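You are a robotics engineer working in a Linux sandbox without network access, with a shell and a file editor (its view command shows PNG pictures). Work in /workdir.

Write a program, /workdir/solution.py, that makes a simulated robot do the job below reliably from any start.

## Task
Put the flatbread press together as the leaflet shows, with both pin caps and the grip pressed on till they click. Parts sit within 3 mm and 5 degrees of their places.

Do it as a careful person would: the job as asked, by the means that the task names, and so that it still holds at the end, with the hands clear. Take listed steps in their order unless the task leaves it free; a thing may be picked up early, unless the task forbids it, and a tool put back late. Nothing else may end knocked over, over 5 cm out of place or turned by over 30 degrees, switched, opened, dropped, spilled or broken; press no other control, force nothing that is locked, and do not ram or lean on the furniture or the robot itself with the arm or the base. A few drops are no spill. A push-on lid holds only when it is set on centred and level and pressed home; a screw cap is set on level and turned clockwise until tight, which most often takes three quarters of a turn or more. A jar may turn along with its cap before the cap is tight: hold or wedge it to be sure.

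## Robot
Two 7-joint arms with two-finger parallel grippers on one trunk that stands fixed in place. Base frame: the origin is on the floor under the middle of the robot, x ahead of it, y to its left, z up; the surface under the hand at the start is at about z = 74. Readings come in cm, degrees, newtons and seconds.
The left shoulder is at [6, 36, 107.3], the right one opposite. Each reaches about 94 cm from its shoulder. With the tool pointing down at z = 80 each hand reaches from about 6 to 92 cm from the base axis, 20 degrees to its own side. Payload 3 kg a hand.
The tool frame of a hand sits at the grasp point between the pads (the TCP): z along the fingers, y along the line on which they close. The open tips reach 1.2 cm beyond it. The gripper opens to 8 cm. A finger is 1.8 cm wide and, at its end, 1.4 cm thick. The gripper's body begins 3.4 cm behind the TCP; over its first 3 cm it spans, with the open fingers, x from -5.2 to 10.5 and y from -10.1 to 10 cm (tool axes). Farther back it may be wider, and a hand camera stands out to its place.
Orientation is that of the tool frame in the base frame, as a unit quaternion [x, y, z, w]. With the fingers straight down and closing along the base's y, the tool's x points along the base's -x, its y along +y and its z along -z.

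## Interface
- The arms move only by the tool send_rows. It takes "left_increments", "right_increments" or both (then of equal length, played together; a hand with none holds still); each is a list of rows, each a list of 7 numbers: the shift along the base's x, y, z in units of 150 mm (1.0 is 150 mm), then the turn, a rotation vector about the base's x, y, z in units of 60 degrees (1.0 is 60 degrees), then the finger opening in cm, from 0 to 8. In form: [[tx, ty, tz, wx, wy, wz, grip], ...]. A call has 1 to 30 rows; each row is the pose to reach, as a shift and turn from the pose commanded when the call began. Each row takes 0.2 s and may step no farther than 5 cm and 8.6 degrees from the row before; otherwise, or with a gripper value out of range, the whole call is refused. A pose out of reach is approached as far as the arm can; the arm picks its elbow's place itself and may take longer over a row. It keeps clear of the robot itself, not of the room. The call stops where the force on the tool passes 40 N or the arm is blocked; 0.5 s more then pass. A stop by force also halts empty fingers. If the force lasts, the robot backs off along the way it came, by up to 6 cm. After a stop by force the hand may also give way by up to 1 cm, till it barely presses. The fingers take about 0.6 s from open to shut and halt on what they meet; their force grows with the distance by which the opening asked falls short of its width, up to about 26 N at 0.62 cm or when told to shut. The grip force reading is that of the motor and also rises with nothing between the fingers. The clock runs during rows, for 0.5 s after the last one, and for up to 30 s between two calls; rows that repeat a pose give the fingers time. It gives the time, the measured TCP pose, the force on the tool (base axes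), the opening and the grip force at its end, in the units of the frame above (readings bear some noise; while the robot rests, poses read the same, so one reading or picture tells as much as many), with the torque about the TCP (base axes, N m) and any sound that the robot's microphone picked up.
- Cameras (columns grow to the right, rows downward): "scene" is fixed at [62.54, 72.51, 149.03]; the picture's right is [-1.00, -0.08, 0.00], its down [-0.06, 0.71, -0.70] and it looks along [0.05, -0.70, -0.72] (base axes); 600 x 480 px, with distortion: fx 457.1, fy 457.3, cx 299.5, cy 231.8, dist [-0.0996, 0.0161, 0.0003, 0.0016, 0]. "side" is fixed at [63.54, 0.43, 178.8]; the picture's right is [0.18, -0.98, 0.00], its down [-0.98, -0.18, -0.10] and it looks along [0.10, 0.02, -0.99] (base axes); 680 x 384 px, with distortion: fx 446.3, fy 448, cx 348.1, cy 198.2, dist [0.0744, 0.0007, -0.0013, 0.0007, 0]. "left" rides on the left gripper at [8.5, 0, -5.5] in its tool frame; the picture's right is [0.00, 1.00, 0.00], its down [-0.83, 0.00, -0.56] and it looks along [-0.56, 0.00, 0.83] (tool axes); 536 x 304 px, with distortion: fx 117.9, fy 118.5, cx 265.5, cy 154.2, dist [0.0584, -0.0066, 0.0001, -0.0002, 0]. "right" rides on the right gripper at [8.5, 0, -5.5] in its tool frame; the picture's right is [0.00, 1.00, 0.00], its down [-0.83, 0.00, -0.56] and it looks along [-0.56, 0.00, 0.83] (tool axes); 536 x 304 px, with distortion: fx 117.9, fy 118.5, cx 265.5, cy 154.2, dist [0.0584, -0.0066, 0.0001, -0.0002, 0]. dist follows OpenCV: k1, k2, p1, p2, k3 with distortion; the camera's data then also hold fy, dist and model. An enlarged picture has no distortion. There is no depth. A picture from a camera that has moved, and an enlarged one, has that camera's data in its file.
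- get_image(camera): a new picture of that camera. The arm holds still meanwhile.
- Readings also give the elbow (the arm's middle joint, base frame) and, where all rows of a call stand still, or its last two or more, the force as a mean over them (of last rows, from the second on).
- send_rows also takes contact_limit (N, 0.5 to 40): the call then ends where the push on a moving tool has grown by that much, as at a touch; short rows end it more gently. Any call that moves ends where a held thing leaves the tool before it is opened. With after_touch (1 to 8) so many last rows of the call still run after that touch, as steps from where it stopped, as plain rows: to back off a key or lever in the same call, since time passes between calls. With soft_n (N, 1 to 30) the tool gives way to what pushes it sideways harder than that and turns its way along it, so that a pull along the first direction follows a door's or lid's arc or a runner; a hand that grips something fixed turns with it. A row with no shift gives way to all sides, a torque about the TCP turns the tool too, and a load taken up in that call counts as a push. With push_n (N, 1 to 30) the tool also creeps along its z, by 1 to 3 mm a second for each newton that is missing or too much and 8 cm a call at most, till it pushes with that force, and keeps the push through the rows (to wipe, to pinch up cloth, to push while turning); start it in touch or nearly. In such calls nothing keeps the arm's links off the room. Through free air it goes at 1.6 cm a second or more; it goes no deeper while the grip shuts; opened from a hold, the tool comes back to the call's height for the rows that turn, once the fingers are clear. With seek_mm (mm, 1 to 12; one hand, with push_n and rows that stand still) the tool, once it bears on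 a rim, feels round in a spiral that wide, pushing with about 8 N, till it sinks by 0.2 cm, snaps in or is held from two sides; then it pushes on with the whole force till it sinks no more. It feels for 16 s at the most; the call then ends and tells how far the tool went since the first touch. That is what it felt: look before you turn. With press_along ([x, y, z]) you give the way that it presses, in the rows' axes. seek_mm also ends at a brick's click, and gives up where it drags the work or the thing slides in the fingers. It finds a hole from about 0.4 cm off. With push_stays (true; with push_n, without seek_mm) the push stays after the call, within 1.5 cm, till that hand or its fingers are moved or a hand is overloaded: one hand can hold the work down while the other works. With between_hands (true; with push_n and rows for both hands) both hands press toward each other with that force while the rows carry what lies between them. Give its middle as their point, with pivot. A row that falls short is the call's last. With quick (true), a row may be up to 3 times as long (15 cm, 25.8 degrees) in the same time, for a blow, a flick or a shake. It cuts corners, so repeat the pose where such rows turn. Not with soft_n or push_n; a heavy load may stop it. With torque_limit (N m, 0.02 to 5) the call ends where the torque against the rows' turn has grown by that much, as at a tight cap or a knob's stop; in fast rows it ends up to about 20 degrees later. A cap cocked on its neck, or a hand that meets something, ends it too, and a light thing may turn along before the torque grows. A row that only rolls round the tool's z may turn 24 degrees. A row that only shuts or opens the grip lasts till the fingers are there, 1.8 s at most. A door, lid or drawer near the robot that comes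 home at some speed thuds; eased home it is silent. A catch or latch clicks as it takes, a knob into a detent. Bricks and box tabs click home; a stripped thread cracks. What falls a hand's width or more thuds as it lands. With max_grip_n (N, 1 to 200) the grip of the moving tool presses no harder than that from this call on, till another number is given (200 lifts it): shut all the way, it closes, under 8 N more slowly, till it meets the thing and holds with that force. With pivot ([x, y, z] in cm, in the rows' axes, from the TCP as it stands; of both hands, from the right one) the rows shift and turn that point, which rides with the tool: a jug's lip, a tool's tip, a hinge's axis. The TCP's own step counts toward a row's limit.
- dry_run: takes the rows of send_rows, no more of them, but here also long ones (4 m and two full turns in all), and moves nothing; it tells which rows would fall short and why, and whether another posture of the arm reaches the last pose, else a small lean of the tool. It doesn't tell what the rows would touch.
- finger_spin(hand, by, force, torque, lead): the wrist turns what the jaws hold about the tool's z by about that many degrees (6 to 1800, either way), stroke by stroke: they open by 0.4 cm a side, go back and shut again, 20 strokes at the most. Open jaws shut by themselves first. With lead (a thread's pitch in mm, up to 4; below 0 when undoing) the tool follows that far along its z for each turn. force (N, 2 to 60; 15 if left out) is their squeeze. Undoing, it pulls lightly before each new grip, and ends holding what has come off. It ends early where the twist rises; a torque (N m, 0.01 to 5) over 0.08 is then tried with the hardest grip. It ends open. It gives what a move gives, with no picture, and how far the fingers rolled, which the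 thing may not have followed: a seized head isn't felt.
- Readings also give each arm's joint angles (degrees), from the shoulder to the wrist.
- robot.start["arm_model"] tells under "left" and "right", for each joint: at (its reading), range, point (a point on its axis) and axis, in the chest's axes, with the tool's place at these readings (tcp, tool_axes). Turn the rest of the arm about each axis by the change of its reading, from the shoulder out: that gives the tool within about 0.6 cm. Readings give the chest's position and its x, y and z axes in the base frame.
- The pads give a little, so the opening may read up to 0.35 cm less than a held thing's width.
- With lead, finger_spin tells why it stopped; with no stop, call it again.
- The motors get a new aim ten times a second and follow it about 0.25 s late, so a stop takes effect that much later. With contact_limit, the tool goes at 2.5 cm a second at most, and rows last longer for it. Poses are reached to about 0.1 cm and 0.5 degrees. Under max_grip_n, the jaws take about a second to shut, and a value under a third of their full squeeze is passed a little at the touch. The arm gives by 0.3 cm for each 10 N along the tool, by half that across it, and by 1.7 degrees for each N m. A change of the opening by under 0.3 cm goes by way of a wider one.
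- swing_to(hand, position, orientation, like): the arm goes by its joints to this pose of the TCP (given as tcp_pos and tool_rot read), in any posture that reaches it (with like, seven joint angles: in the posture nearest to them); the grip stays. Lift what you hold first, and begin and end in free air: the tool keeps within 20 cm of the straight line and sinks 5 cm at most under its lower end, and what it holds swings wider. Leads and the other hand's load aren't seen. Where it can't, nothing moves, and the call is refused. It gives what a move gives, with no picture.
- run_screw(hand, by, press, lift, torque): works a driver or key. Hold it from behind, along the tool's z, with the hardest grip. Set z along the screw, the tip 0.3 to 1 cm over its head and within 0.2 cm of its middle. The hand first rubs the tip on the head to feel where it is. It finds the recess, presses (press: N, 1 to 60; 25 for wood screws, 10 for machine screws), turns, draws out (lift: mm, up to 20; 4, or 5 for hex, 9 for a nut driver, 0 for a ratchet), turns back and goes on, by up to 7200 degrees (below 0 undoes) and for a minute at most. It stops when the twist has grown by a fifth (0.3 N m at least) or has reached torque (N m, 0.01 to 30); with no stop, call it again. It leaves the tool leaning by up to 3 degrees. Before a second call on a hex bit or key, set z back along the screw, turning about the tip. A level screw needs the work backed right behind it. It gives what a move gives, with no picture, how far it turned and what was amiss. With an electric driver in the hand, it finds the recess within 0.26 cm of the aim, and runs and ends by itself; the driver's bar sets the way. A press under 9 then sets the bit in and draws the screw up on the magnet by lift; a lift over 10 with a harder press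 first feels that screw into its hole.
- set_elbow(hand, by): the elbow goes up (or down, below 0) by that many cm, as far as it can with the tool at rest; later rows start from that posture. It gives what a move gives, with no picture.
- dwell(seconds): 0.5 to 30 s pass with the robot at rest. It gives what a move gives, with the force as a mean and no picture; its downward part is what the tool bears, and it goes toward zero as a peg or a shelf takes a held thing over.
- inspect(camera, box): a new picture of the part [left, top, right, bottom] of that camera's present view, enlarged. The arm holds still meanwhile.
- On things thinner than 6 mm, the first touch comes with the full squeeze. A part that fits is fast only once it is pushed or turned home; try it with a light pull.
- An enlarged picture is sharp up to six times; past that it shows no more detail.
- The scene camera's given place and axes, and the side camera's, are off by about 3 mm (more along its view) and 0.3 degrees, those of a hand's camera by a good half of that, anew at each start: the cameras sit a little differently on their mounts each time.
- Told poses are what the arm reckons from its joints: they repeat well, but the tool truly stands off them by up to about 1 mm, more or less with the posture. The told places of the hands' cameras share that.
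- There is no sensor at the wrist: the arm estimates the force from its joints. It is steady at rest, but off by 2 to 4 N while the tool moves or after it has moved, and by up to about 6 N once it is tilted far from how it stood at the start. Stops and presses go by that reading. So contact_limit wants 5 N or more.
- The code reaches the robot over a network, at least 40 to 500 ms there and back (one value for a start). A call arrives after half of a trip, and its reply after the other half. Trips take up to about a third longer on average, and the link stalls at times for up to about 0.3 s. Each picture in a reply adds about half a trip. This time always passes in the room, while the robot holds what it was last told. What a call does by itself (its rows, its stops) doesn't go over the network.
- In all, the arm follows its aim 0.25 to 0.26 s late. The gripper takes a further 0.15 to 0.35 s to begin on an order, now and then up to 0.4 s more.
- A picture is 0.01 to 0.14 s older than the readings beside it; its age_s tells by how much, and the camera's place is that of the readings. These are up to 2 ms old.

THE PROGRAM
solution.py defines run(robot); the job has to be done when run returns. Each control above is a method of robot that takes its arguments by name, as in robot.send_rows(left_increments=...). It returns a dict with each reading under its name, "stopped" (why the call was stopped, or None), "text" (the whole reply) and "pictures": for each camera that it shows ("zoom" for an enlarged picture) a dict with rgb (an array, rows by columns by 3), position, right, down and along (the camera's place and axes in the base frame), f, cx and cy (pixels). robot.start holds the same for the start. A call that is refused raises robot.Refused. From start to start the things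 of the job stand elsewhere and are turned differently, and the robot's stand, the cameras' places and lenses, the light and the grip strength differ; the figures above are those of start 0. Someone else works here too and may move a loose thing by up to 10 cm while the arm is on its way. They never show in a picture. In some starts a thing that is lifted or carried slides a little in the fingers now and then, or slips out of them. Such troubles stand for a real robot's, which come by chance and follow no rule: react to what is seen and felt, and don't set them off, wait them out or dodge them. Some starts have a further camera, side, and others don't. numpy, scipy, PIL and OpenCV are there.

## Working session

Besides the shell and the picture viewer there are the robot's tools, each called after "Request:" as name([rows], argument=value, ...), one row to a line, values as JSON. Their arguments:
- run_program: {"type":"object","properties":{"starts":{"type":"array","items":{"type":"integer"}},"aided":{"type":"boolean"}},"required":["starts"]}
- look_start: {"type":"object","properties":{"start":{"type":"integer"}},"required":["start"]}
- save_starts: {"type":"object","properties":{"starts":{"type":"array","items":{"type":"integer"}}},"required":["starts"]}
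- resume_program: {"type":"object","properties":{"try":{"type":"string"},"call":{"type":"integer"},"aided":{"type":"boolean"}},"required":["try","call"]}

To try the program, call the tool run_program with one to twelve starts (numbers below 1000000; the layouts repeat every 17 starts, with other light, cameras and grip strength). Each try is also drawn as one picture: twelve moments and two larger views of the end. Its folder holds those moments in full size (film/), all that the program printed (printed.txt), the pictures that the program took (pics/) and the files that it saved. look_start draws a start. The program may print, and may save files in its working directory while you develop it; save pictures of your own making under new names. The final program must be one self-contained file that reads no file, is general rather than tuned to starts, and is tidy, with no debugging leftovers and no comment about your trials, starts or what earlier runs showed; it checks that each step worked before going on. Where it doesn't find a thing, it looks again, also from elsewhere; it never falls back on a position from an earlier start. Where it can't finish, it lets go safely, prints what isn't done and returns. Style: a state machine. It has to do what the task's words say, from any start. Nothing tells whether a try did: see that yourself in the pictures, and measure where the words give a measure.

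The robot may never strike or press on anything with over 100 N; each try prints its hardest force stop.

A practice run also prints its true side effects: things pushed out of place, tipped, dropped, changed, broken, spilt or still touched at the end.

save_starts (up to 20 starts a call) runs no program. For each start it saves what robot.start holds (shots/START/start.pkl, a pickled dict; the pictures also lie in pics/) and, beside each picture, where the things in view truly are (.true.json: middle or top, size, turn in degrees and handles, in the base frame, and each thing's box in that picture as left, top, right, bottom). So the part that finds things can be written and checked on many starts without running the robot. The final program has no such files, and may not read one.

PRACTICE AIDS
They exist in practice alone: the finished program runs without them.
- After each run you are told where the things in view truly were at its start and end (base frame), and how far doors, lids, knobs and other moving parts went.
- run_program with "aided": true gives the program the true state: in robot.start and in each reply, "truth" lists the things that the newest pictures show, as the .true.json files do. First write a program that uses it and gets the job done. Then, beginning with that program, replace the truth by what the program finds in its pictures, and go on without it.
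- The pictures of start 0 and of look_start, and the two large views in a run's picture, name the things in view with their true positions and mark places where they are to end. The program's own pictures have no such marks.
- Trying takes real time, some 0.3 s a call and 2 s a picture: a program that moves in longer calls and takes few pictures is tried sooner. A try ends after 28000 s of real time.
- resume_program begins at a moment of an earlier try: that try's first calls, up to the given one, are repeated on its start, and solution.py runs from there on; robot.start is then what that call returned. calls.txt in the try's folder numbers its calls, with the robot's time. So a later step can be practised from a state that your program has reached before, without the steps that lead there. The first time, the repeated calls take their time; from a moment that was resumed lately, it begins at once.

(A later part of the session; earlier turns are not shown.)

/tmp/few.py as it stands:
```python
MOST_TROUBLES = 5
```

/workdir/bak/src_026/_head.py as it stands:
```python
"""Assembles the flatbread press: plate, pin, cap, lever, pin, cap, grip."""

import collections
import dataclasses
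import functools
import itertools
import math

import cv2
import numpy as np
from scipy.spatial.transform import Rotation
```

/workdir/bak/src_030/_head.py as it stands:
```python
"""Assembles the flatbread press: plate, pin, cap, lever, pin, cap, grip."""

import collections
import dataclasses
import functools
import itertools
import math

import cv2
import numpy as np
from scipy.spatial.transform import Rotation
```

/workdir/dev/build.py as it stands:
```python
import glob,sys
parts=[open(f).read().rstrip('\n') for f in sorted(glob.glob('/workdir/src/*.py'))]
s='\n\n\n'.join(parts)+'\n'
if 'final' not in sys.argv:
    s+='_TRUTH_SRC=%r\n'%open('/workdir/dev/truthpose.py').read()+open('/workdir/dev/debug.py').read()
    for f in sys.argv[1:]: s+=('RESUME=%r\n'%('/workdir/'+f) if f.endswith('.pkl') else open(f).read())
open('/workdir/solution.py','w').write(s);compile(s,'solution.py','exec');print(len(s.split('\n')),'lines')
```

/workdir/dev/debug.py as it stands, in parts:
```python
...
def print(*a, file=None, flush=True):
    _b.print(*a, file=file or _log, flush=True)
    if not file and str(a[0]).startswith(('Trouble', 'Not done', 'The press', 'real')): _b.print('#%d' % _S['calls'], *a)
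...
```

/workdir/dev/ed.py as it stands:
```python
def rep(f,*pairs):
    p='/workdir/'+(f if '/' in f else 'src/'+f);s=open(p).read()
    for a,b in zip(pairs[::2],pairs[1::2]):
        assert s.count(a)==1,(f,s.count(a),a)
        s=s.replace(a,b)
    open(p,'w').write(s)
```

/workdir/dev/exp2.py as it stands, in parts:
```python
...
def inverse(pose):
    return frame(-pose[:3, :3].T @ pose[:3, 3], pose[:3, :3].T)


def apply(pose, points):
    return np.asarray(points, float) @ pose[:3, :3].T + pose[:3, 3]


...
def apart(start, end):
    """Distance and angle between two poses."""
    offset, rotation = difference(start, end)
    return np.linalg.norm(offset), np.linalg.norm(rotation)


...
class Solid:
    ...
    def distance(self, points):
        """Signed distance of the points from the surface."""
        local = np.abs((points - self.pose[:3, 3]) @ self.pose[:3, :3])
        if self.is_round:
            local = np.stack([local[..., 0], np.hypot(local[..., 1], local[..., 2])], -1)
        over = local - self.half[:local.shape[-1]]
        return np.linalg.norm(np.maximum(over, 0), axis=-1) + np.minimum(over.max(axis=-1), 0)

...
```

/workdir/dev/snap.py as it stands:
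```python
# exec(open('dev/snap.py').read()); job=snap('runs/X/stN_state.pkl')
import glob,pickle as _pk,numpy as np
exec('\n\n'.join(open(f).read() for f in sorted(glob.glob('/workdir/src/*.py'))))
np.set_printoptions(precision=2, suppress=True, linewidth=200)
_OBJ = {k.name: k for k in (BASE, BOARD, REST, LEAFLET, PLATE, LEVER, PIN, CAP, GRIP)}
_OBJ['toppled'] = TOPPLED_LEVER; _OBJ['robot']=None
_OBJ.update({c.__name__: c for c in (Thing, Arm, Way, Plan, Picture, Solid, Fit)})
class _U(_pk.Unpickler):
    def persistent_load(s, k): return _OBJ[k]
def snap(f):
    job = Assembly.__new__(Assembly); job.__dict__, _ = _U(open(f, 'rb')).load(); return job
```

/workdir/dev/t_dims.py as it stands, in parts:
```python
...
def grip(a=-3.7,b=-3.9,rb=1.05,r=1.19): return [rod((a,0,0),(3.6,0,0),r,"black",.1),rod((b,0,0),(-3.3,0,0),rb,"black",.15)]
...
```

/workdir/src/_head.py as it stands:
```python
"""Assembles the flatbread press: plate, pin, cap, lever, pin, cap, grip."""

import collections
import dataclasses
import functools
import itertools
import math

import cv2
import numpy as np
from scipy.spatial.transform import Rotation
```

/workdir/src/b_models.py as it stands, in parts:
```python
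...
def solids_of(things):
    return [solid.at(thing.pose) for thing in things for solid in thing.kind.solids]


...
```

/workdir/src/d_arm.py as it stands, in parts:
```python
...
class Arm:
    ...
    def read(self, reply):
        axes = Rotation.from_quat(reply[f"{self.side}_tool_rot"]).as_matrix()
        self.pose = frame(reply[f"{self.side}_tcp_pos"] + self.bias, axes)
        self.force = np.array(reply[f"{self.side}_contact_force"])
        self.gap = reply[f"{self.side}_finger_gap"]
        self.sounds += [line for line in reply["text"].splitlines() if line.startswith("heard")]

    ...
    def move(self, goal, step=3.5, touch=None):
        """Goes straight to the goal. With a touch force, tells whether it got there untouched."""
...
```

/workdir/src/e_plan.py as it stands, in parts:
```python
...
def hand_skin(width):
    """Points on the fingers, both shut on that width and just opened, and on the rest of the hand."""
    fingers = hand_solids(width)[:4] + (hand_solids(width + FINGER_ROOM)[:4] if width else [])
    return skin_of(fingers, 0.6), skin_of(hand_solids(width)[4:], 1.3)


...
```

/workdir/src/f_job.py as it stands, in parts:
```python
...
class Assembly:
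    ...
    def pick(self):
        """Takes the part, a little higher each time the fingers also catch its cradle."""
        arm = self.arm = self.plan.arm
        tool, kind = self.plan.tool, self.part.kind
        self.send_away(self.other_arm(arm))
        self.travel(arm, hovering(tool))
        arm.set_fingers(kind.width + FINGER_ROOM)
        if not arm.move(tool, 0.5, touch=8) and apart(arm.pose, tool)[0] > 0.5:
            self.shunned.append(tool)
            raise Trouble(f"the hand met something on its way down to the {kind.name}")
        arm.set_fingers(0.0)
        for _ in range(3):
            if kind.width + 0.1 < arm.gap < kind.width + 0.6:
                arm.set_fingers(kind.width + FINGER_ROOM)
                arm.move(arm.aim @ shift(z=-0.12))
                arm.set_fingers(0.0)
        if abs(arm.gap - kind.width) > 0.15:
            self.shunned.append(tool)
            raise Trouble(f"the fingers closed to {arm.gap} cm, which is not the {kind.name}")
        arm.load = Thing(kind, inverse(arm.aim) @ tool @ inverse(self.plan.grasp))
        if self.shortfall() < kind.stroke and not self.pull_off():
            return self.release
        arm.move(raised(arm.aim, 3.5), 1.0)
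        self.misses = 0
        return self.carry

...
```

Request:
resume_program(try="031_start80", call=262, aided=true)

```text
start 80: the program ran to its end; ended at 661 s after 86 calls; force stops 0; side effects: none; picture: runs/033_start80/film.png
truly, at the start (base frame, cm): press plate middle [67.0, 26.0, 76.0], turned -158.0 degrees; press lever middle [79.0, -16.6, 77.0], turned -103.0 degrees; hinge pin middle [74.4, -27.9, 77.0], turned -109.0 degrees; hinge pin middle [67.1, -26.2, 77.0], turned -109.0 degrees; pin cap middle [84.6, 17.3, 76.6], turned 103.0 degrees; pin cap middle [83.1, 24.2, 76.6], turned 103.0 degrees; lever grip middle [83.9, -28.0, 77.0], turned -103.0 degrees; press base middle [72.0, 3.5, 77.8], turned -90.0 degrees; cap rest middle [83.9, 20.8, 75.1], turned -77.0 degrees; parts board middle [77.1, -23.9, 75.5], turned -103.0 degrees
truly, at the end (base frame, cm): press plate middle [73.8, 3.5, 78.0], turned -90.0 degrees; press lever middle [75.9, -10.3, 75.0], turned -3.0 degrees; hinge pin middle [82.4, 3.3, 77.5], turned 180.0 degrees; hinge pin middle [67.5, -25.9, 77.0], turned 166.0 degrees; pin cap middle [82.4, 7.1, 77.5], turned 180.0 degrees; pin cap middle [81.0, 8.9, 75.0], turned 147.0 degrees; lever grip middle [84.3, -27.9, 77.0], turned -104.0 degrees; parts board middle [77.6, -23.7, 75.5], turned -104.0 degrees; cap rest middle [83.9, 20.7, 75.1], turned -78.0 degrees; press base middle [72.0, 3.5, 77.8], turned -90.0 degrees
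#264 Trouble: the hand met something on its way down to the lever.
#275 Trouble: the hand met something on its way down to the lever.
#286 Trouble: the hand met something on its way down to the lever.
#297 Trouble: the hand met something on its way down to the lever.
#308 Trouble: the hand met something on its way down to the lever.
#320 Trouble: the hand met something on its way down to the lever.
#331 Trouble: the hand met something on its way down to the lever.
#343 Trouble: the hand met something on its way down to the lever.
#343 Not done: lever, lever's pin, lever's pin cap, grip.
#348 real 95s cpu 8s pictures 91
```

```bash
cd /workdir; grep -E "pick|TOUCH|part v" runs/033_start80/log.txt | cut -c1-130 | head -12; grep -E "^#(264|275|286) " runs/033_start80/follow.txt | cut -c1-160; cat > /tmp/t.py <<'EOF'
exec(open('dev/snap.py').read())
for f in ('st262_pick','st273_pick'):
    job=snap('runs/033_start80/%s.pkl'%f)
    t=job.plan.tool; print(t[:3,3], job.plan.grasp[:3,3], job.part.pose[:3,3])
    fingers, body = (apply(t, pts) for pts in hand_skin(job.part.kind.width))
    for th in (job.base,*job.fitted,*job.loose):
        if th is not job.part: print('  ',th.kind.name, *('%.2f'%min(s.distance(p).min() for s in solids_of([th])) for p in (fingers,body)), end=';')
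    print()
EOF
python3 /tmp/t.py
```

```text
[0s #262] pick right cost 3.4 lean [ -1. -10.] spin 177
      #264 r [77.57, -10.28, 76.3] F [0.1, 1.2, 1.7] gap 2.62 0.1 ['TOUCH']
    part v79 q0.86/245 lever TOPPLED [65.88 -9.63 74.97] h-3.6 p-0.0 ERR [-0.09  0.05 -0.03] (-3.0,92)
[547s #273] pick right cost 3.2 lean [0. 0.] spin 176
      #275 r [77.98, -10.35, 76.16] F [-0.4, 2.1, 1.5] gap 2.54 0.0 ['TOUCH']
    part v81 q0.87/245 lever TOPPLED [65.87 -9.64 74.94] h-3.5 p-0.0 ERR [-0.1   0.06 -0.06] (-3.0,92)
[562s #284] pick right cost 4.2 lean [0. 0.] spin 177
      #286 r [77.87, -10.35, 76.18] F [0.5, 1.6, 1.3] gap 2.56 0.0 ['TOUCH']
    part v83 q0.89/239 lever TOPPLED [65.77 -9.59 74.85] h-3.4 p-0.0 ERR [-0.2   0.11 -0.15] (-3.0,92)
[578s #295] pick right cost 4.4 lean [ -1. -10.] spin 177
      #297 r [77.56, -10.42, 76.3] F [0.5, 1.5, 0.8] gap 2.54 0.0 ['TOUCH']
    part v85 q0.89/245 lever TOPPLED [65.89 -9.64 74.9 ] h-3.4 p-0.0 ERR [-0.08  0.07 -0.1 ] (-3.0,92)
#264 pick r 19 by [ 1.55 -0.09 -9.25] [ 0.29 -0.01  0.16] err [-0.1   0.01  0.68] [0.17 0.13 0.18] F [0.1 1.2 1.7]
#275 pick r 19 by [ 0.09 -0.05 -9.45] [ 0.25 -0.12 -0.15] err [0.07 0.01 0.61] [-0.23  0.12  0.03] F [-0.4  2.1  1.5]
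#286 pick r 19 by [-0.02  0.02 -9.39] [-0.22  0.14  0.  ] err [-0.03 -0.    0.66] [-0.11  0.   -0.09] F [0.5 1.6 1.3]
[ 77.61 -10.3   75.54] [11.88 -0.    0.69] [65.76 -9.6  74.85]
   base 3.47 2.48;   plate 3.18 2.06;   pin 6.37 2.25;   cap 12.67 6.68;   leaflet 19.02 14.28;   cap 14.49 8.87;   grip 12.11 6.36;   pin 11.36 6.97;   parts board 0.10 2.63;   cap rest 21.01 15.20;
[ 77.86 -10.38  75.47] [12.  -0.   0.5] [65.88 -9.63 74.97]
   base 3.79 1.82;   plate 3.56 2.39;   pin 6.07 1.30;   cap 12.58 6.54;   leaflet 18.97 12.32;   cap 14.42 8.73;   grip 11.81 5.91;   pin 11.86 7.74;   parts board 0.05 3.45;   cap rest 20.92 15.04;
```

```bash
cd /workdir; cat > /tmp/e.py <<'EOF'
exec(open('dev/ed.py').read())
rep('src/f_job.py', '''        if not arm.move(tool, 0.5, touch=8) and apart(arm.pose, tool)[0] > 0.5:
''', '''        arrived = arm.move(tool, 0.5, touch=8)
        tips_reach_axis = arm.pose[2, 3] < (tool @ inverse(self.plan.grasp))[2, 3] + 1.25
        if not arrived and not tips_reach_axis:
''')
EOF
python3 /tmp/e.py; python3 dev/build.py /tmp/few.py runs/033_start80/st273_pick.pkl
```

```text
1628 lines
```

Request:
resume_program(try="033_start80", call=273, aided=true)

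```text
start 80: the program ran to its end; ended at 767 s after 117 calls; force stops 0; side effects: none; picture: runs/034_start80/film.png
truly, at the start (base frame, cm): press plate middle [67.0, 26.0, 76.0], turned -158.0 degrees; press lever middle [79.0, -16.6, 77.0], turned -103.0 degrees; hinge pin middle [74.4, -27.9, 77.0], turned -109.0 degrees; hinge pin middle [67.1, -26.2, 77.0], turned -109.0 degrees; pin cap middle [84.6, 17.3, 76.6], turned 103.0 degrees; pin cap middle [83.1, 24.2, 76.6], turned 103.0 degrees; lever grip middle [83.9, -28.0, 77.0], turned -103.0 degrees; press base middle [72.0, 3.5, 77.8], turned -90.0 degrees; cap rest middle [83.9, 20.8, 75.1], turned -77.0 degrees; parts board middle [77.1, -23.9, 75.5], turned -103.0 degrees
truly, at the end (base frame, cm): press plate middle [73.8, 3.5, 78.0], turned -90.0 degrees; press lever middle [71.5, 3.4, 80.6], turned -91.0 degrees; hinge pin middle [82.4, 3.3, 77.5], turned 180.0 degrees; hinge pin middle [61.6, 2.7, 80.6], turned -176.0 degrees; pin cap middle [82.4, 7.1, 77.5], turned 180.0 degrees; pin cap middle [81.0, 8.9, 75.0], turned 147.0 degrees; lever grip middle [84.0, -28.0, 77.0], turned -103.0 degrees; parts board middle [77.3, -23.8, 75.5], turned -103.0 degrees; cap rest middle [83.9, 20.7, 75.1], turned -78.0 degrees; press base middle [72.0, 3.5, 77.8], turned -90.0 degrees
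#334 Trouble: no cap lies where a hand can take it.
#347 Trouble: no cap lies where a hand can take it.
#360 Trouble: no cap lies where a hand can take it.
#373 Trouble: no cap lies where a hand can take it.
#386 Trouble: no cap lies where a hand can take it.
#386 Not done: lever's pin cap, grip.
#390 real 275s cpu 82s pictures 118
```

```bash
cd /workdir; cat > /tmp/e.py <<'EOF'
exec(open('dev/ed.py').read())
rep('src/_head.py', '''"""Assembles the flatbread press: plate, pin, cap, lever, pin, cap, grip."""''',
'''"""Assembles the flatbread press in the leaflet's order: plate, pin, cap, lever, pin, cap, grip.

The things are modelled as boxes and rods. Their outlines are fitted to the pictures of the hand
cameras, and the same models serve to choose grasps and to keep the hands clear. The class Assembly
is the state machine that does the job. Lengths are in cm, angles in degrees, poses 4 x 4 matrices.
"""''')
EOF
python3 /tmp/e.py; python3 dev/build.py final; cp -r src bak/src_035; cp solution.py bak/final_035.py; awk 'length>120{print FNR": "length}' solution.py; grep -nE "open\(|pickle|imwrite|truth|TODO|start [0-9]|run [0-9]" solution.py; python3 - <<'EOF'
import ast,collections
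t=ast.parse(open('/workdir/solution.py').read())
uses=collections.Counter()
for n in ast.walk(t):
    if isinstance(n,ast.Name) and isinstance(n.ctx,ast.Load): uses[n.id]+=1
    if isinstance(n,ast.Attribute) and isinstance(n.ctx,ast.Load): uses[n.attr]+=1
defs=set()
for n in ast.walk(t):
    if isinstance(n,(ast.FunctionDef,ast.ClassDef)): defs.add(n.name)
    if isinstance(n,ast.Name) and isinstance(n.ctx,ast.Store): defs.add(n.id)
    if isinstance(n,ast.Attribute) and isinstance(n.ctx,ast.Store): defs.add(n.attr)
    if isinstance(n,ast.alias): defs.add(n.asname or n.name)
print('unused:',sorted(d for d in defs if not uses[d]))
EOF
grep -n "#" solution.py | cut -c1-130; grep -n "print(" solution.py
```

```text
1515 lines
unused: ['_', '__init__', 'score']
19:# ---------------------------------------------------------------- geometry
183:# ---------------------------------------------------------------- the things and the hand
196:    height: float                # of its origin over the table, as it may lie about
197:    key: tuple = (0, 0, 0)       # a point on the first solid, by which it is sought
198:    girth: float = 0.4           # how far that solid's colour reaches round the key
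199:    turns: float = 180           # how far either way it may be turned from the base's x
200:    width: float = 0.0           # the opening that the fingers read when they hold it
201:    holds: tuple = ()            # the points by which it may be taken
202:    depths: tuple = (0.0,)       # how far beyond the TCP such a point may lie
203:    sides: tuple = (-1, 1)       # toward which of its ends the camera may be as it is fitted
204:    lookouts: tuple = ((0, 0, 6),)  # from where, off its place, the camera sees past it to the press
205:    stroke: float = 0.0          # how far it slides on; nothing for a hinged part
206:    seam: float = 0.0            # where the dark line near a sleeve's closed end is
304:# ---------------------------------------------------------------- pictures
616:# ---------------------------------------------------------------- the arms
742:# ---------------------------------------------------------------- planning
900:# ---------------------------------------------------------------- the job
948:    # ------------------------------------------------------------ what is known
1014:    # ------------------------------------------------------------ moving and measuring
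1162:    # ------------------------------------------------------------ states
941:                print(f"Trouble: {trouble}.")
1446:        print(f"The {self.step.name} is in place.")
1481:        print("The press is put together.")
1502:        print(f"Not done: {', '.join(undone)}.")
```

Request:
run_program(starts=[100,101,102,103,104,105,106,107,108,109,110,111])

```text
start 100: the program ran to its end; ended at 401 s after 259 calls; force stops 0; side effects: none; picture: runs/035_start100/film.png
truly, at the start (base frame, cm): press plate middle [64.0, 26.9, 76.0], turned 122.0 degrees; press lever middle [76.6, -19.5, 77.0], turned -98.0 degrees; hinge pin middle [73.1, -31.2, 77.0], turned -103.0 degrees; hinge pin middle [65.6, -30.2, 77.0], turned -103.0 degrees; pin cap middle [85.1, 25.3, 76.6], turned 72.0 degrees; pin cap middle [87.3, 32.0, 76.6], turned 72.0 degrees; lever grip middle [82.5, -30.4, 77.0], turned -98.0 degrees; parts board middle [75.4, -26.9, 75.5], turned -98.0 degrees; press base middle [72.0, 3.5, 77.8], turned -90.0 degrees
truly, at the end (base frame, cm): press plate middle [73.8, 3.5, 78.0], turned -90.0 degrees; press lever middle [71.5, 3.5, 80.6], turned -90.0 degrees; hinge pin middle [82.4, 3.3, 77.5], turned -180.0 degrees; hinge pin middle [61.6, 3.3, 80.5], turned -180.0 degrees; pin cap middle [82.4, 7.1, 77.5], turned 3.0 degrees; pin cap middle [61.6, 7.1, 80.5], turned 0.0 degrees; lever grip middle [82.0, 3.4, 80.6], turned -90.0 degrees; parts board middle [75.4, -26.9, 75.5], turned -98.0 degrees; cap rest middle [86.3, 28.6, 75.1], turned -107.0 degrees; press base middle [72.0, 3.5, 77.8], turned -90.0 degrees
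The plate is in place.
The plate's pin is in place.
The plate's pin cap is in place.
The lever is in place.
The lever's pin is in place.
The lever's pin cap is in place.
The grip is in place.
The press is put together.

start 101: the program ran to its end; ended at 387 s after 223 calls; force stops 0; side effects: none; picture: runs/035_start101/film.png
truly, at the start (base frame, cm): press plate middle [66.6, 19.6, 76.0], turned -93.0 degrees; press lever middle [75.8, -17.3, 77.0], turned -102.0 degrees; hinge pin middle [71.4, -28.7, 77.0], turned -107.0 degrees; hinge pin middle [64.1, -27.2, 77.0], turned -107.0 degrees; pin cap middle [85.0, 15.6, 76.6], turned 97.0 degrees; pin cap middle [84.1, 22.5, 76.6], turned 97.0 degrees; lever grip middle [80.9, -28.6, 77.0], turned -102.0 degrees; parts board middle [74.0, -24.6, 75.5], turned -102.0 degrees; press base middle [72.0, -1.5, 77.8], turned -90.0 degrees; cap rest middle [84.5, 19.0, 75.1], turned -83.0 degrees
truly, at the end (base frame, cm): press plate middle [73.8, -1.5, 78.0], turned -90.0 degrees; press lever middle [71.5, -1.5, 80.6], turned -90.0 degrees; hinge pin middle [82.4, -1.7, 77.5], turned 180.0 degrees; hinge pin middle [61.6, -1.6, 80.5], turned -1.0 degrees; pin cap middle [61.6, 2.2, 80.5], turned 0.0 degrees; pin cap middle [82.4, 2.1, 77.5], turned 180.0 degrees; lever grip middle [82.0, -1.5, 80.6], turned -90.0 degrees; parts board middle [74.1, -24.6, 75.5], turned -102.0 degrees; cap rest middle [84.4, 19.0, 75.1], turned -83.0 degrees
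The plate is in place.
The plate's pin is in place.
The plate's pin cap is in place.
The lever is in place.
The lever's pin is in place.
The lever's pin cap is in place.
The grip is in place.
The press is put together.

start 102: the program ran to its end; ended at 384 s after 244 calls; force stops 0; side effects: none; picture: runs/035_start102/film.png
truly, at the start (base frame, cm): press plate middle [68.3, 33.1, 76.0], turned -96.0 degrees; press lever middle [79.2, -12.2, 77.0], turned -117.0 degrees; hinge pin middle [71.9, -22.0, 77.0], turned -123.0 degrees; hinge pin middle [65.2, -18.5, 77.0], turned -123.0 degrees; pin cap middle [83.2, 23.8, 76.6], turned 89.0 degrees; pin cap middle [83.3, 30.8, 76.6], turned 89.0 degrees; lever grip middle [81.1, -24.4, 77.0], turned -117.0 degrees; press base middle [72.0, 8.5, 77.8], turned -90.0 degrees; cap rest middle [83.3, 27.3, 75.1], turned -91.0 degrees; parts board middle [75.5, -18.7, 75.5], turned -117.0 degrees
truly, at the end (base frame, cm): press plate middle [73.7, 8.5, 78.0], turned -90.0 degrees; press lever middle [71.5, 8.5, 80.6], turned -90.0 degrees; hinge pin middle [61.6, 8.3, 80.5], turned -2.0 degrees; hinge pin middle [82.4, 8.3, 77.5], turned -180.0 degrees; pin cap middle [82.4, 12.1, 77.5], turned 1.0 degrees; pin cap middle [61.6, 12.1, 80.5], turned 0.0 degrees; lever grip middle [82.0, 8.5, 80.6], turned -90.0 degrees; parts board middle [75.5, -18.8, 75.5], turned -117.0 degrees; cap rest middle [83.3, 27.3, 75.1], turned -91.0 degrees; press base middle [72.0, 8.5, 77.8], turned -90.0 degrees
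The plate is in place.
The plate's pin is in place.
The plate's pin cap is in place.
The lever is in place.
The lever's pin is in place.
The lever's pin cap is in place.
The grip is in place.
The press is put together.

start 103: the program ran to its end; ended at 383 s after 233 calls; force stops 0; side effects: none; picture: runs/035_start103/film.png
truly, at the start (base frame, cm): press plate middle [65.0, 30.5, 76.0], turned 161.0 degrees; press lever middle [74.1, -13.5, 77.0], turned -68.0 degrees; hinge pin middle [76.8, -25.4, 77.0], turned -74.0 degrees; hinge pin middle [69.8, -28.2, 77.0], turned -74.0 degrees; pin cap middle [84.3, 31.6, 76.6], turned 109.0 degrees; pin cap middle [82.0, 38.2, 76.6], turned 109.0 degrees; lever grip middle [84.6, -20.1, 77.0], turned -68.0 degrees; cap rest middle [83.1, 34.9, 75.1], turned -71.0 degrees; parts board middle [76.7, -20.5, 75.5], turned -68.0 degrees; press base middle [72.0, 8.5, 77.8], turned -90.0 degrees
truly, at the end (base frame, cm): press plate middle [73.8, 8.6, 78.0], turned -90.0 degrees; press lever middle [71.5, 8.5, 80.6], turned -90.0 degrees; hinge pin middle [82.4, 8.3, 77.5], turned -180.0 degrees; hinge pin middle [61.6, 8.3, 80.5], turned -1.0 degrees; pin cap middle [61.6, 12.1, 80.5], turned 0.0 degrees; pin cap middle [82.4, 12.1, 77.5], turned -180.0 degrees; lever grip middle [82.0, 8.5, 80.6], turned -90.0 degrees; cap rest middle [83.0, 34.8, 75.1], turned -70.0 degrees; parts board middle [76.7, -20.6, 75.5], turned -69.0 degrees; press base middle [72.0, 8.5, 77.8], turned -90.0 degrees
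The plate is in place.
The plate's pin is in place.
The plate's pin cap is in place.
The lever is in place.
The lever's pin is in place.
The lever's pin cap is in place.
The grip is in place.
The press is put together.

start 104: the program ran to its end; ended at 380 s after 239 calls; force stops 0; side effects: none; picture: runs/035_start104/film.png
truly, at the start (base frame, cm): press plate middle [65.5, 36.7, 76.0], turned 145.0 degrees; press lever middle [74.4, -13.5, 77.0], turned -97.0 degrees; hinge pin middle [71.0, -25.3, 77.0], turned -102.0 degrees; hinge pin middle [63.6, -24.3, 77.0], turned -102.0 degrees; pin cap middle [84.7, 30.0, 76.6], turned 86.0 degrees; pin cap middle [85.3, 37.0, 76.6], turned 86.0 degrees; lever grip middle [80.4, -24.3, 77.0], turned -97.0 degrees; press base middle [72.0, 8.5, 77.8], turned -90.0 degrees; parts board middle [73.3, -21.0, 75.5], turned -97.0 degrees; cap rest middle [85.0, 33.5, 75.1], turned -94.0 degrees
truly, at the end (base frame, cm): press plate middle [73.8, 8.5, 78.0], turned -90.0 degrees; press lever middle [71.5, 8.6, 80.6], turned -90.0 degrees; hinge pin middle [61.6, 8.4, 80.5], turned -2.0 degrees; hinge pin middle [82.4, 8.3, 77.5], turned -180.0 degrees; pin cap middle [82.4, 12.1, 77.5], turned 0.0 degrees; pin cap middle [61.6, 12.2, 80.5], turned 0.0 degrees; lever grip middle [82.0, 8.6, 80.6], turned -90.0 degrees; parts board middle [73.3, -20.9, 75.5], turned -97.0 degrees; cap rest middle [85.0, 33.5, 75.1], turned -95.0 degrees; press base middle [72.0, 8.5, 77.8], turned -90.0 degrees
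The plate is in place.
The plate's pin is in place.
The plate's pin cap is in place.
The lever is in place.
The lever's pin is in place.
The lever's pin cap is in place.
The grip is in place.
The press is put together.

start 105: the program ran to its end; ended at 415 s after 248 calls; force stops 0; side effects: none; picture: runs/035_start105/film.png
truly, at the start (base frame, cm): press plate middle [68.0, 37.7, 76.0], turned 103.0 degrees; press lever middle [71.6, -7.0, 77.0], turned -98.0 degrees; hinge pin middle [67.9, -18.6, 77.0], turned -104.0 degrees; hinge pin middle [60.5, -17.5, 77.0], turned -104.0 degrees; pin cap middle [85.5, 31.9, 76.6], turned 86.0 degrees; pin cap middle [85.9, 38.9, 76.6], turned 86.0 degrees; lever grip middle [77.4, -17.9, 77.0], turned -98.0 degrees; press base middle [72.0, 13.5, 77.8], turned -90.0 degrees
truly, at the end (base frame, cm): press plate middle [73.7, 13.5, 78.0], turned -90.0 degrees; press lever middle [71.5, 13.5, 80.6], turned -90.0 degrees; hinge pin middle [61.6, 13.4, 80.5], turned -2.0 degrees; hinge pin middle [82.4, 13.4, 77.5], turned -2.0 degrees; pin cap middle [82.4, 17.2, 77.5], turned 0.0 degrees; pin cap middle [61.6, 17.2, 80.5], turned 0.0 degrees; lever grip middle [82.0, 13.5, 80.6], turned -90.0 degrees; cap rest middle [85.6, 35.4, 75.1], turned -95.0 degrees; parts board middle [70.2, -14.3, 75.5], turned -98.0 degrees; press base middle [72.0, 13.5, 77.8], turned -90.0 degrees
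The plate is in place.
The plate's pin is in place.
The plate's pin cap is in place.
The lever is in place.
The lever's pin is in place.
The lever's pin cap is in place.
The grip is in place.
The press is put together.

start 106: the program ran to its end; ended at 378 s after 244 calls; force stops 0; side effects: none; picture: runs/035_start106/film.png
truly, at the start (base frame, cm): press plate middle [69.1, 34.8, 76.0], turned -86.0 degrees; press lever middle [74.2, -7.4, 77.0], turned -93.0 degrees; hinge pin middle [71.6, -19.4, 77.0], turned -99.0 degrees; hinge pin middle [64.1, -18.9, 77.0], turned -99.0 degrees; pin cap middle [84.7, 25.4, 76.6], turned 89.0 degrees; pin cap middle [84.8, 32.4, 76.6], turned 89.0 degrees; lever grip middle [81.0, -17.8, 77.0], turned -93.0 degrees
truly, at the end (base frame, cm): press plate middle [73.8, 8.4, 78.0], turned -90.0 degrees; press lever middle [71.5, 8.5, 80.6], turned -90.0 degrees; hinge pin middle [61.6, 8.4, 80.5], turned -1.0 degrees; hinge pin middle [82.4, 8.4, 77.5], turned -180.0 degrees; pin cap middle [61.6, 12.2, 80.5], turned 0.0 degrees; pin cap middle [82.4, 12.2, 77.5], turned 3.0 degrees; lever grip middle [82.0, 8.4, 80.6], turned -90.0 degrees; cap rest middle [84.7, 28.9, 75.1], turned -90.0 degrees; parts board middle [73.6, -14.9, 75.5], turned -93.0 degrees; press base middle [72.0, 8.5, 77.8], turned -90.0 degrees
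The plate is in place.
The plate's pin is in place.
The plate's pin cap is in place.
The lever is in place.
The lever's pin is in place.
The lever's pin cap is in place.
The grip is in place.
The press is put together.

start 107: the program ran to its end; ended at 468 s after 248 calls; force stops 0; side effects: none; picture: runs/035_start107/film.png
truly, at the start (base frame, cm): press plate middle [67.6, 27.2, 76.0], turned -138.0 degrees; press lever middle [69.2, -17.2, 77.0], turned -85.0 degrees; hinge pin middle [68.3, -29.4, 77.0], turned -90.0 degrees; hinge pin middle [60.8, -30.1, 77.0], turned -90.0 degrees; pin cap middle [84.1, 23.8, 76.6], turned 91.0 degrees; pin cap middle [84.0, 30.8, 76.6], turned 91.0 degrees; lever grip middle [77.3, -26.5, 77.0], turned -85.0 degrees; parts board middle [69.6, -24.7, 75.5], turned -85.0 degrees; press base middle [72.0, 3.5, 77.8], turned -90.0 degrees
truly, at the end (base frame, cm): press plate middle [73.8, 3.5, 78.0], turned -90.0 degrees; press lever middle [71.5, 3.5, 80.6], turned -90.0 degrees; hinge pin middle [61.6, 3.4, 80.5], turned -2.0 degrees; hinge pin middle [82.4, 3.3, 77.5], turned 180.0 degrees; pin cap middle [61.6, 7.2, 80.5], turned 0.0 degrees; pin cap middle [82.4, 7.1, 77.5], turned 180.0 degrees; lever grip middle [82.0, 3.5, 80.6], turned -90.0 degrees; parts board middle [69.6, -24.7, 75.5], turned -85.0 degrees; cap rest middle [84.0, 27.3, 75.1], turned -88.0 degrees; press base middle [72.0, 3.5, 77.8], turned -90.0 degrees
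The plate is in place.
The plate's pin is in place.
The plate's pin cap is in place.
The lever is in place.
The lever's pin is in place.
The lever's pin cap is in place.
The grip is in place.
The press is put together.

start 108: the program ran to its end; ended at 393 s after 237 calls; force stops 0; side effects: none; picture: runs/035_start108/film.png
truly, at the start (base frame, cm): press plate middle [66.5, 38.3, 76.0], turned -96.0 degrees; press lever middle [72.5, -7.0, 77.0], turned -93.0 degrees; hinge pin middle [69.9, -18.9, 77.0], turned -98.0 degrees; hinge pin middle [62.4, -18.5, 77.0], turned -98.0 degrees; pin cap middle [84.3, 30.7, 76.6], turned 97.0 degrees; pin cap middle [83.4, 37.6, 76.6], turned 97.0 degrees; lever grip middle [79.2, -17.3, 77.0], turned -93.0 degrees; parts board middle [71.9, -14.4, 75.5], turned -93.0 degrees; press base middle [72.0, 13.5, 77.8], turned -90.0 degrees
truly, at the end (base frame, cm): press plate middle [73.7, 13.5, 78.0], turned -90.0 degrees; press lever middle [71.5, 13.5, 80.6], turned -90.0 degrees; hinge pin middle [61.6, 13.4, 80.5], turned -2.0 degrees; hinge pin middle [82.4, 13.4, 77.5], turned -2.0 degrees; pin cap middle [61.6, 17.2, 80.5], turned 0.0 degrees; pin cap middle [82.4, 17.2, 77.5], turned 0.0 degrees; lever grip middle [82.0, 13.4, 80.6], turned -90.0 degrees; cap rest middle [83.9, 34.2, 75.1], turned -84.0 degrees; press base middle [72.0, 13.5, 77.8], turned -90.0 degrees; parts board middle [71.8, -14.5, 75.5], turned -93.0 degrees
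The plate is in place.
The plate's pin is in place.
The plate's pin cap is in place.
The lever is in place.
The lever's pin is in place.
The lever's pin cap is in place.
The grip is in place.
The press is put together.

start 109: the program ran to its end; ended at 357 s after 231 calls; force stops 0; side effects: none; picture: runs/035_start109/film.png
truly, at the start (base frame, cm): press plate middle [66.6, 28.5, 76.0], turned -3.0 degrees; press lever middle [69.6, -13.6, 77.0], turned -77.0 degrees; hinge pin middle [70.4, -25.8, 77.0], turned -82.0 degrees; hinge pin middle [63.1, -27.5, 77.0], turned -82.0 degrees; pin cap middle [81.3, 19.4, 76.6], turned 90.0 degrees; pin cap middle [81.3, 26.4, 76.6], turned 90.0 degrees; lever grip middle [78.9, -21.7, 77.0], turned -77.0 degrees; parts board middle [71.1, -20.9, 75.5], turned -77.0 degrees; press base middle [72.0, 3.5, 77.8], turned -90.0 degrees; cap rest middle [81.3, 22.9, 75.1], turned -90.0 degrees
truly, at the end (base frame, cm): press plate middle [73.7, 3.5, 78.0], turned -90.0 degrees; press lever middle [71.5, 3.5, 80.6], turned -90.0 degrees; hinge pin middle [82.4, 3.3, 77.5], turned 180.0 degrees; hinge pin middle [61.6, 3.4, 80.5], turned -2.0 degrees; pin cap middle [82.4, 7.1, 77.5], turned 180.0 degrees; pin cap middle [61.6, 7.2, 80.5], turned 0.0 degrees; lever grip middle [82.0, 3.5, 80.6], turned -90.0 degrees; parts board middle [71.1, -21.0, 75.5], turned -77.0 degrees; cap rest middle [81.3, 22.9, 75.1], turned -90.0 degrees; press base middle [72.0, 3.5, 77.8], turned -90.0 degrees
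Trouble: the hand met something on its way down to the plate.
The plate is in place.
The plate's pin is in place.
The plate's pin cap is in place.
The lever is in place.
The lever's pin is in place.
The lever's pin cap is in place.
The grip is in place.
The press is put together.

start 110: the program ran to its end; ended at 351 s after 217 calls; force stops 0; side effects: none; picture: runs/035_start110/film.png
truly, at the start (base frame, cm): press plate middle [66.9, 27.5, 76.0], turned 126.0 degrees; press lever middle [76.4, -14.9, 77.0], turned -109.0 degrees; hinge pin middle [70.7, -25.7, 77.0], turned -114.0 degrees; hinge pin middle [63.6, -23.2, 77.0], turned -114.0 degrees; pin cap middle [84.8, 23.5, 76.6], turned 85.0 degrees; pin cap middle [85.4, 30.4, 76.6], turned 85.0 degrees; lever grip middle [80.1, -26.8, 77.0], turned -109.0 degrees; parts board middle [73.8, -21.9, 75.5], turned -109.0 degrees
truly, at the end (base frame, cm): press plate middle [73.8, 3.5, 78.0], turned -90.0 degrees; press lever middle [71.5, 3.5, 80.6], turned -90.0 degrees; hinge pin middle [82.4, 3.3, 77.5], turned -180.0 degrees; hinge pin middle [61.6, 3.4, 80.5], turned -2.0 degrees; pin cap middle [61.6, 7.2, 80.5], turned 0.0 degrees; pin cap middle [82.4, 7.1, 77.5], turned -180.0 degrees; lever grip middle [82.0, 3.5, 80.6], turned -90.0 degrees; parts board middle [73.9, -21.9, 75.5], turned -109.0 degrees; cap rest middle [84.9, 26.8, 75.1], turned -97.0 degrees; press base middle [72.0, 3.5, 77.8], turned -90.0 degrees
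The plate is in place.
The plate's pin is in place.
The plate's pin cap is in place.
The lever is in place.
The lever's pin is in place.
The lever's pin cap is in place.
The grip is in place.
The press is put together.

start 111: the program ran to its end; ended at 427 s after 240 calls; force stops 0; side effects: none; picture: runs/035_start111/film.png
truly, at the start (base frame, cm): press plate middle [69.3, 30.1, 76.0], turned 6.0 degrees; press lever middle [74.1, -19.9, 77.0], turned -105.0 degrees; hinge pin middle [69.1, -31.0, 77.0], turned -110.0 degrees; hinge pin middle [61.8, -29.1, 77.0], turned -110.0 degrees; pin cap middle [83.5, 13.8, 76.6], turned 84.0 degrees; pin cap middle [84.3, 20.7, 76.6], turned 84.0 degrees; lever grip middle [78.6, -31.4, 77.0], turned -105.0 degrees; parts board middle [71.9, -27.1, 75.5], turned -105.0 degrees; press base middle [72.0, -1.5, 77.8], turned -90.0 degrees
truly, at the end (base frame, cm): press plate middle [73.8, -1.5, 78.0], turned -90.0 degrees; press lever middle [71.5, -1.5, 80.6], turned -90.0 degrees; hinge pin middle [61.6, -1.7, 80.5], turned -2.0 degrees; hinge pin middle [82.4, -1.7, 77.5], turned -180.0 degrees; pin cap middle [61.6, 2.1, 80.5], turned 0.0 degrees; pin cap middle [82.4, 2.1, 77.5], turned 0.0 degrees; lever grip middle [82.0, -1.5, 80.6], turned -90.0 degrees; parts board middle [72.0, -27.1, 75.5], turned -105.0 degrees; cap rest middle [83.9, 17.2, 75.1], turned -96.0 degrees
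The plate is in place.
The plate's pin is in place.
The plate's pin cap is in place.
The lever is in place.
The lever's pin is in place.
The lever's pin cap is in place.
The grip is in place.
The press is put together.
```

```bash
cd /workdir && cmp solution.py bak/final_035.py && echo same && ls runs | tail -15 && cat runs/035_start109/printed.txt | head -60
```

```text
same
032_start84
033_start80
034_start80
035_start100
035_start101
035_start102
035_start103
035_start104
035_start105
035_start106
035_start107
035_start108
035_start109
035_start110
035_start111
Trouble: the hand met something on its way down to the plate.
The plate is in place.
The plate's pin is in place.
The plate's pin cap is in place.
The lever is in place.
The lever's pin is in place.
The lever's pin cap is in place.
The grip is in place.
The press is put together.
```

```bash
cd /workdir && ls runs/035_start109 runs/035_start109/film && head -50 runs/035_start109/calls.txt
```

```text
runs/035_start109:
calls.txt
film
film.png
pics
printed.txt
solution.py

runs/035_start109/film:
00_0s.png
01_41s.png
02_58s.png
03_83s.png
04_106s.png
05_127s.png
06_153s.png
07_181s.png
08_212s.png
09_270s.png
10_320s.png
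11_357s.png
1 1.1 s dwell
2 1.1 s get_image
3 2.2 s dwell
4 2.2 s get_image
5 4.1 s send_rows
6 4.1 s inspect
7 4.2 s inspect
8 5.4 s send_rows
9 5.5 s inspect
10 5.6 s inspect
11 7.6 s send_rows
12 7.6 s inspect
13 7.8 s inspect
14 9.0 s send_rows
15 9.0 s inspect
16 9.1 s inspect
17 34.6 s send_rows
18 38.0 s send_rows
19 38.0 s inspect
20 39.2 s send_rows
21 39.3 s inspect
22 40.7 s send_rows
23 41.8 s send_rows
24 45.1 s send_rows
25 45.9 s send_rows
26 46.6 s send_rows
27 47.4 s send_rows
28 48.6 s send_rows
29 49.7 s send_rows
30 51.1 s send_rows
31 51.2 s inspect
32 52.4 s send_rows
33 52.4 s inspect
34 56.0 s send_rows
35 57.6 s send_rows
36 61.6 s send_rows
37 62.7 s send_rows
38 64.1 s send_rows
39 64.1 s inspect
40 67.4 s send_rows
41 67.5 s inspect
42 68.5 s send_rows
43 70.2 s send_rows
44 71.4 s send_rows
45 71.5 s inspect
46 72.4 s send_rows
47 72.5 s inspect
48 76.7 s send_rows
49 79.4 s send_rows
50 80.2 s send_rows
```

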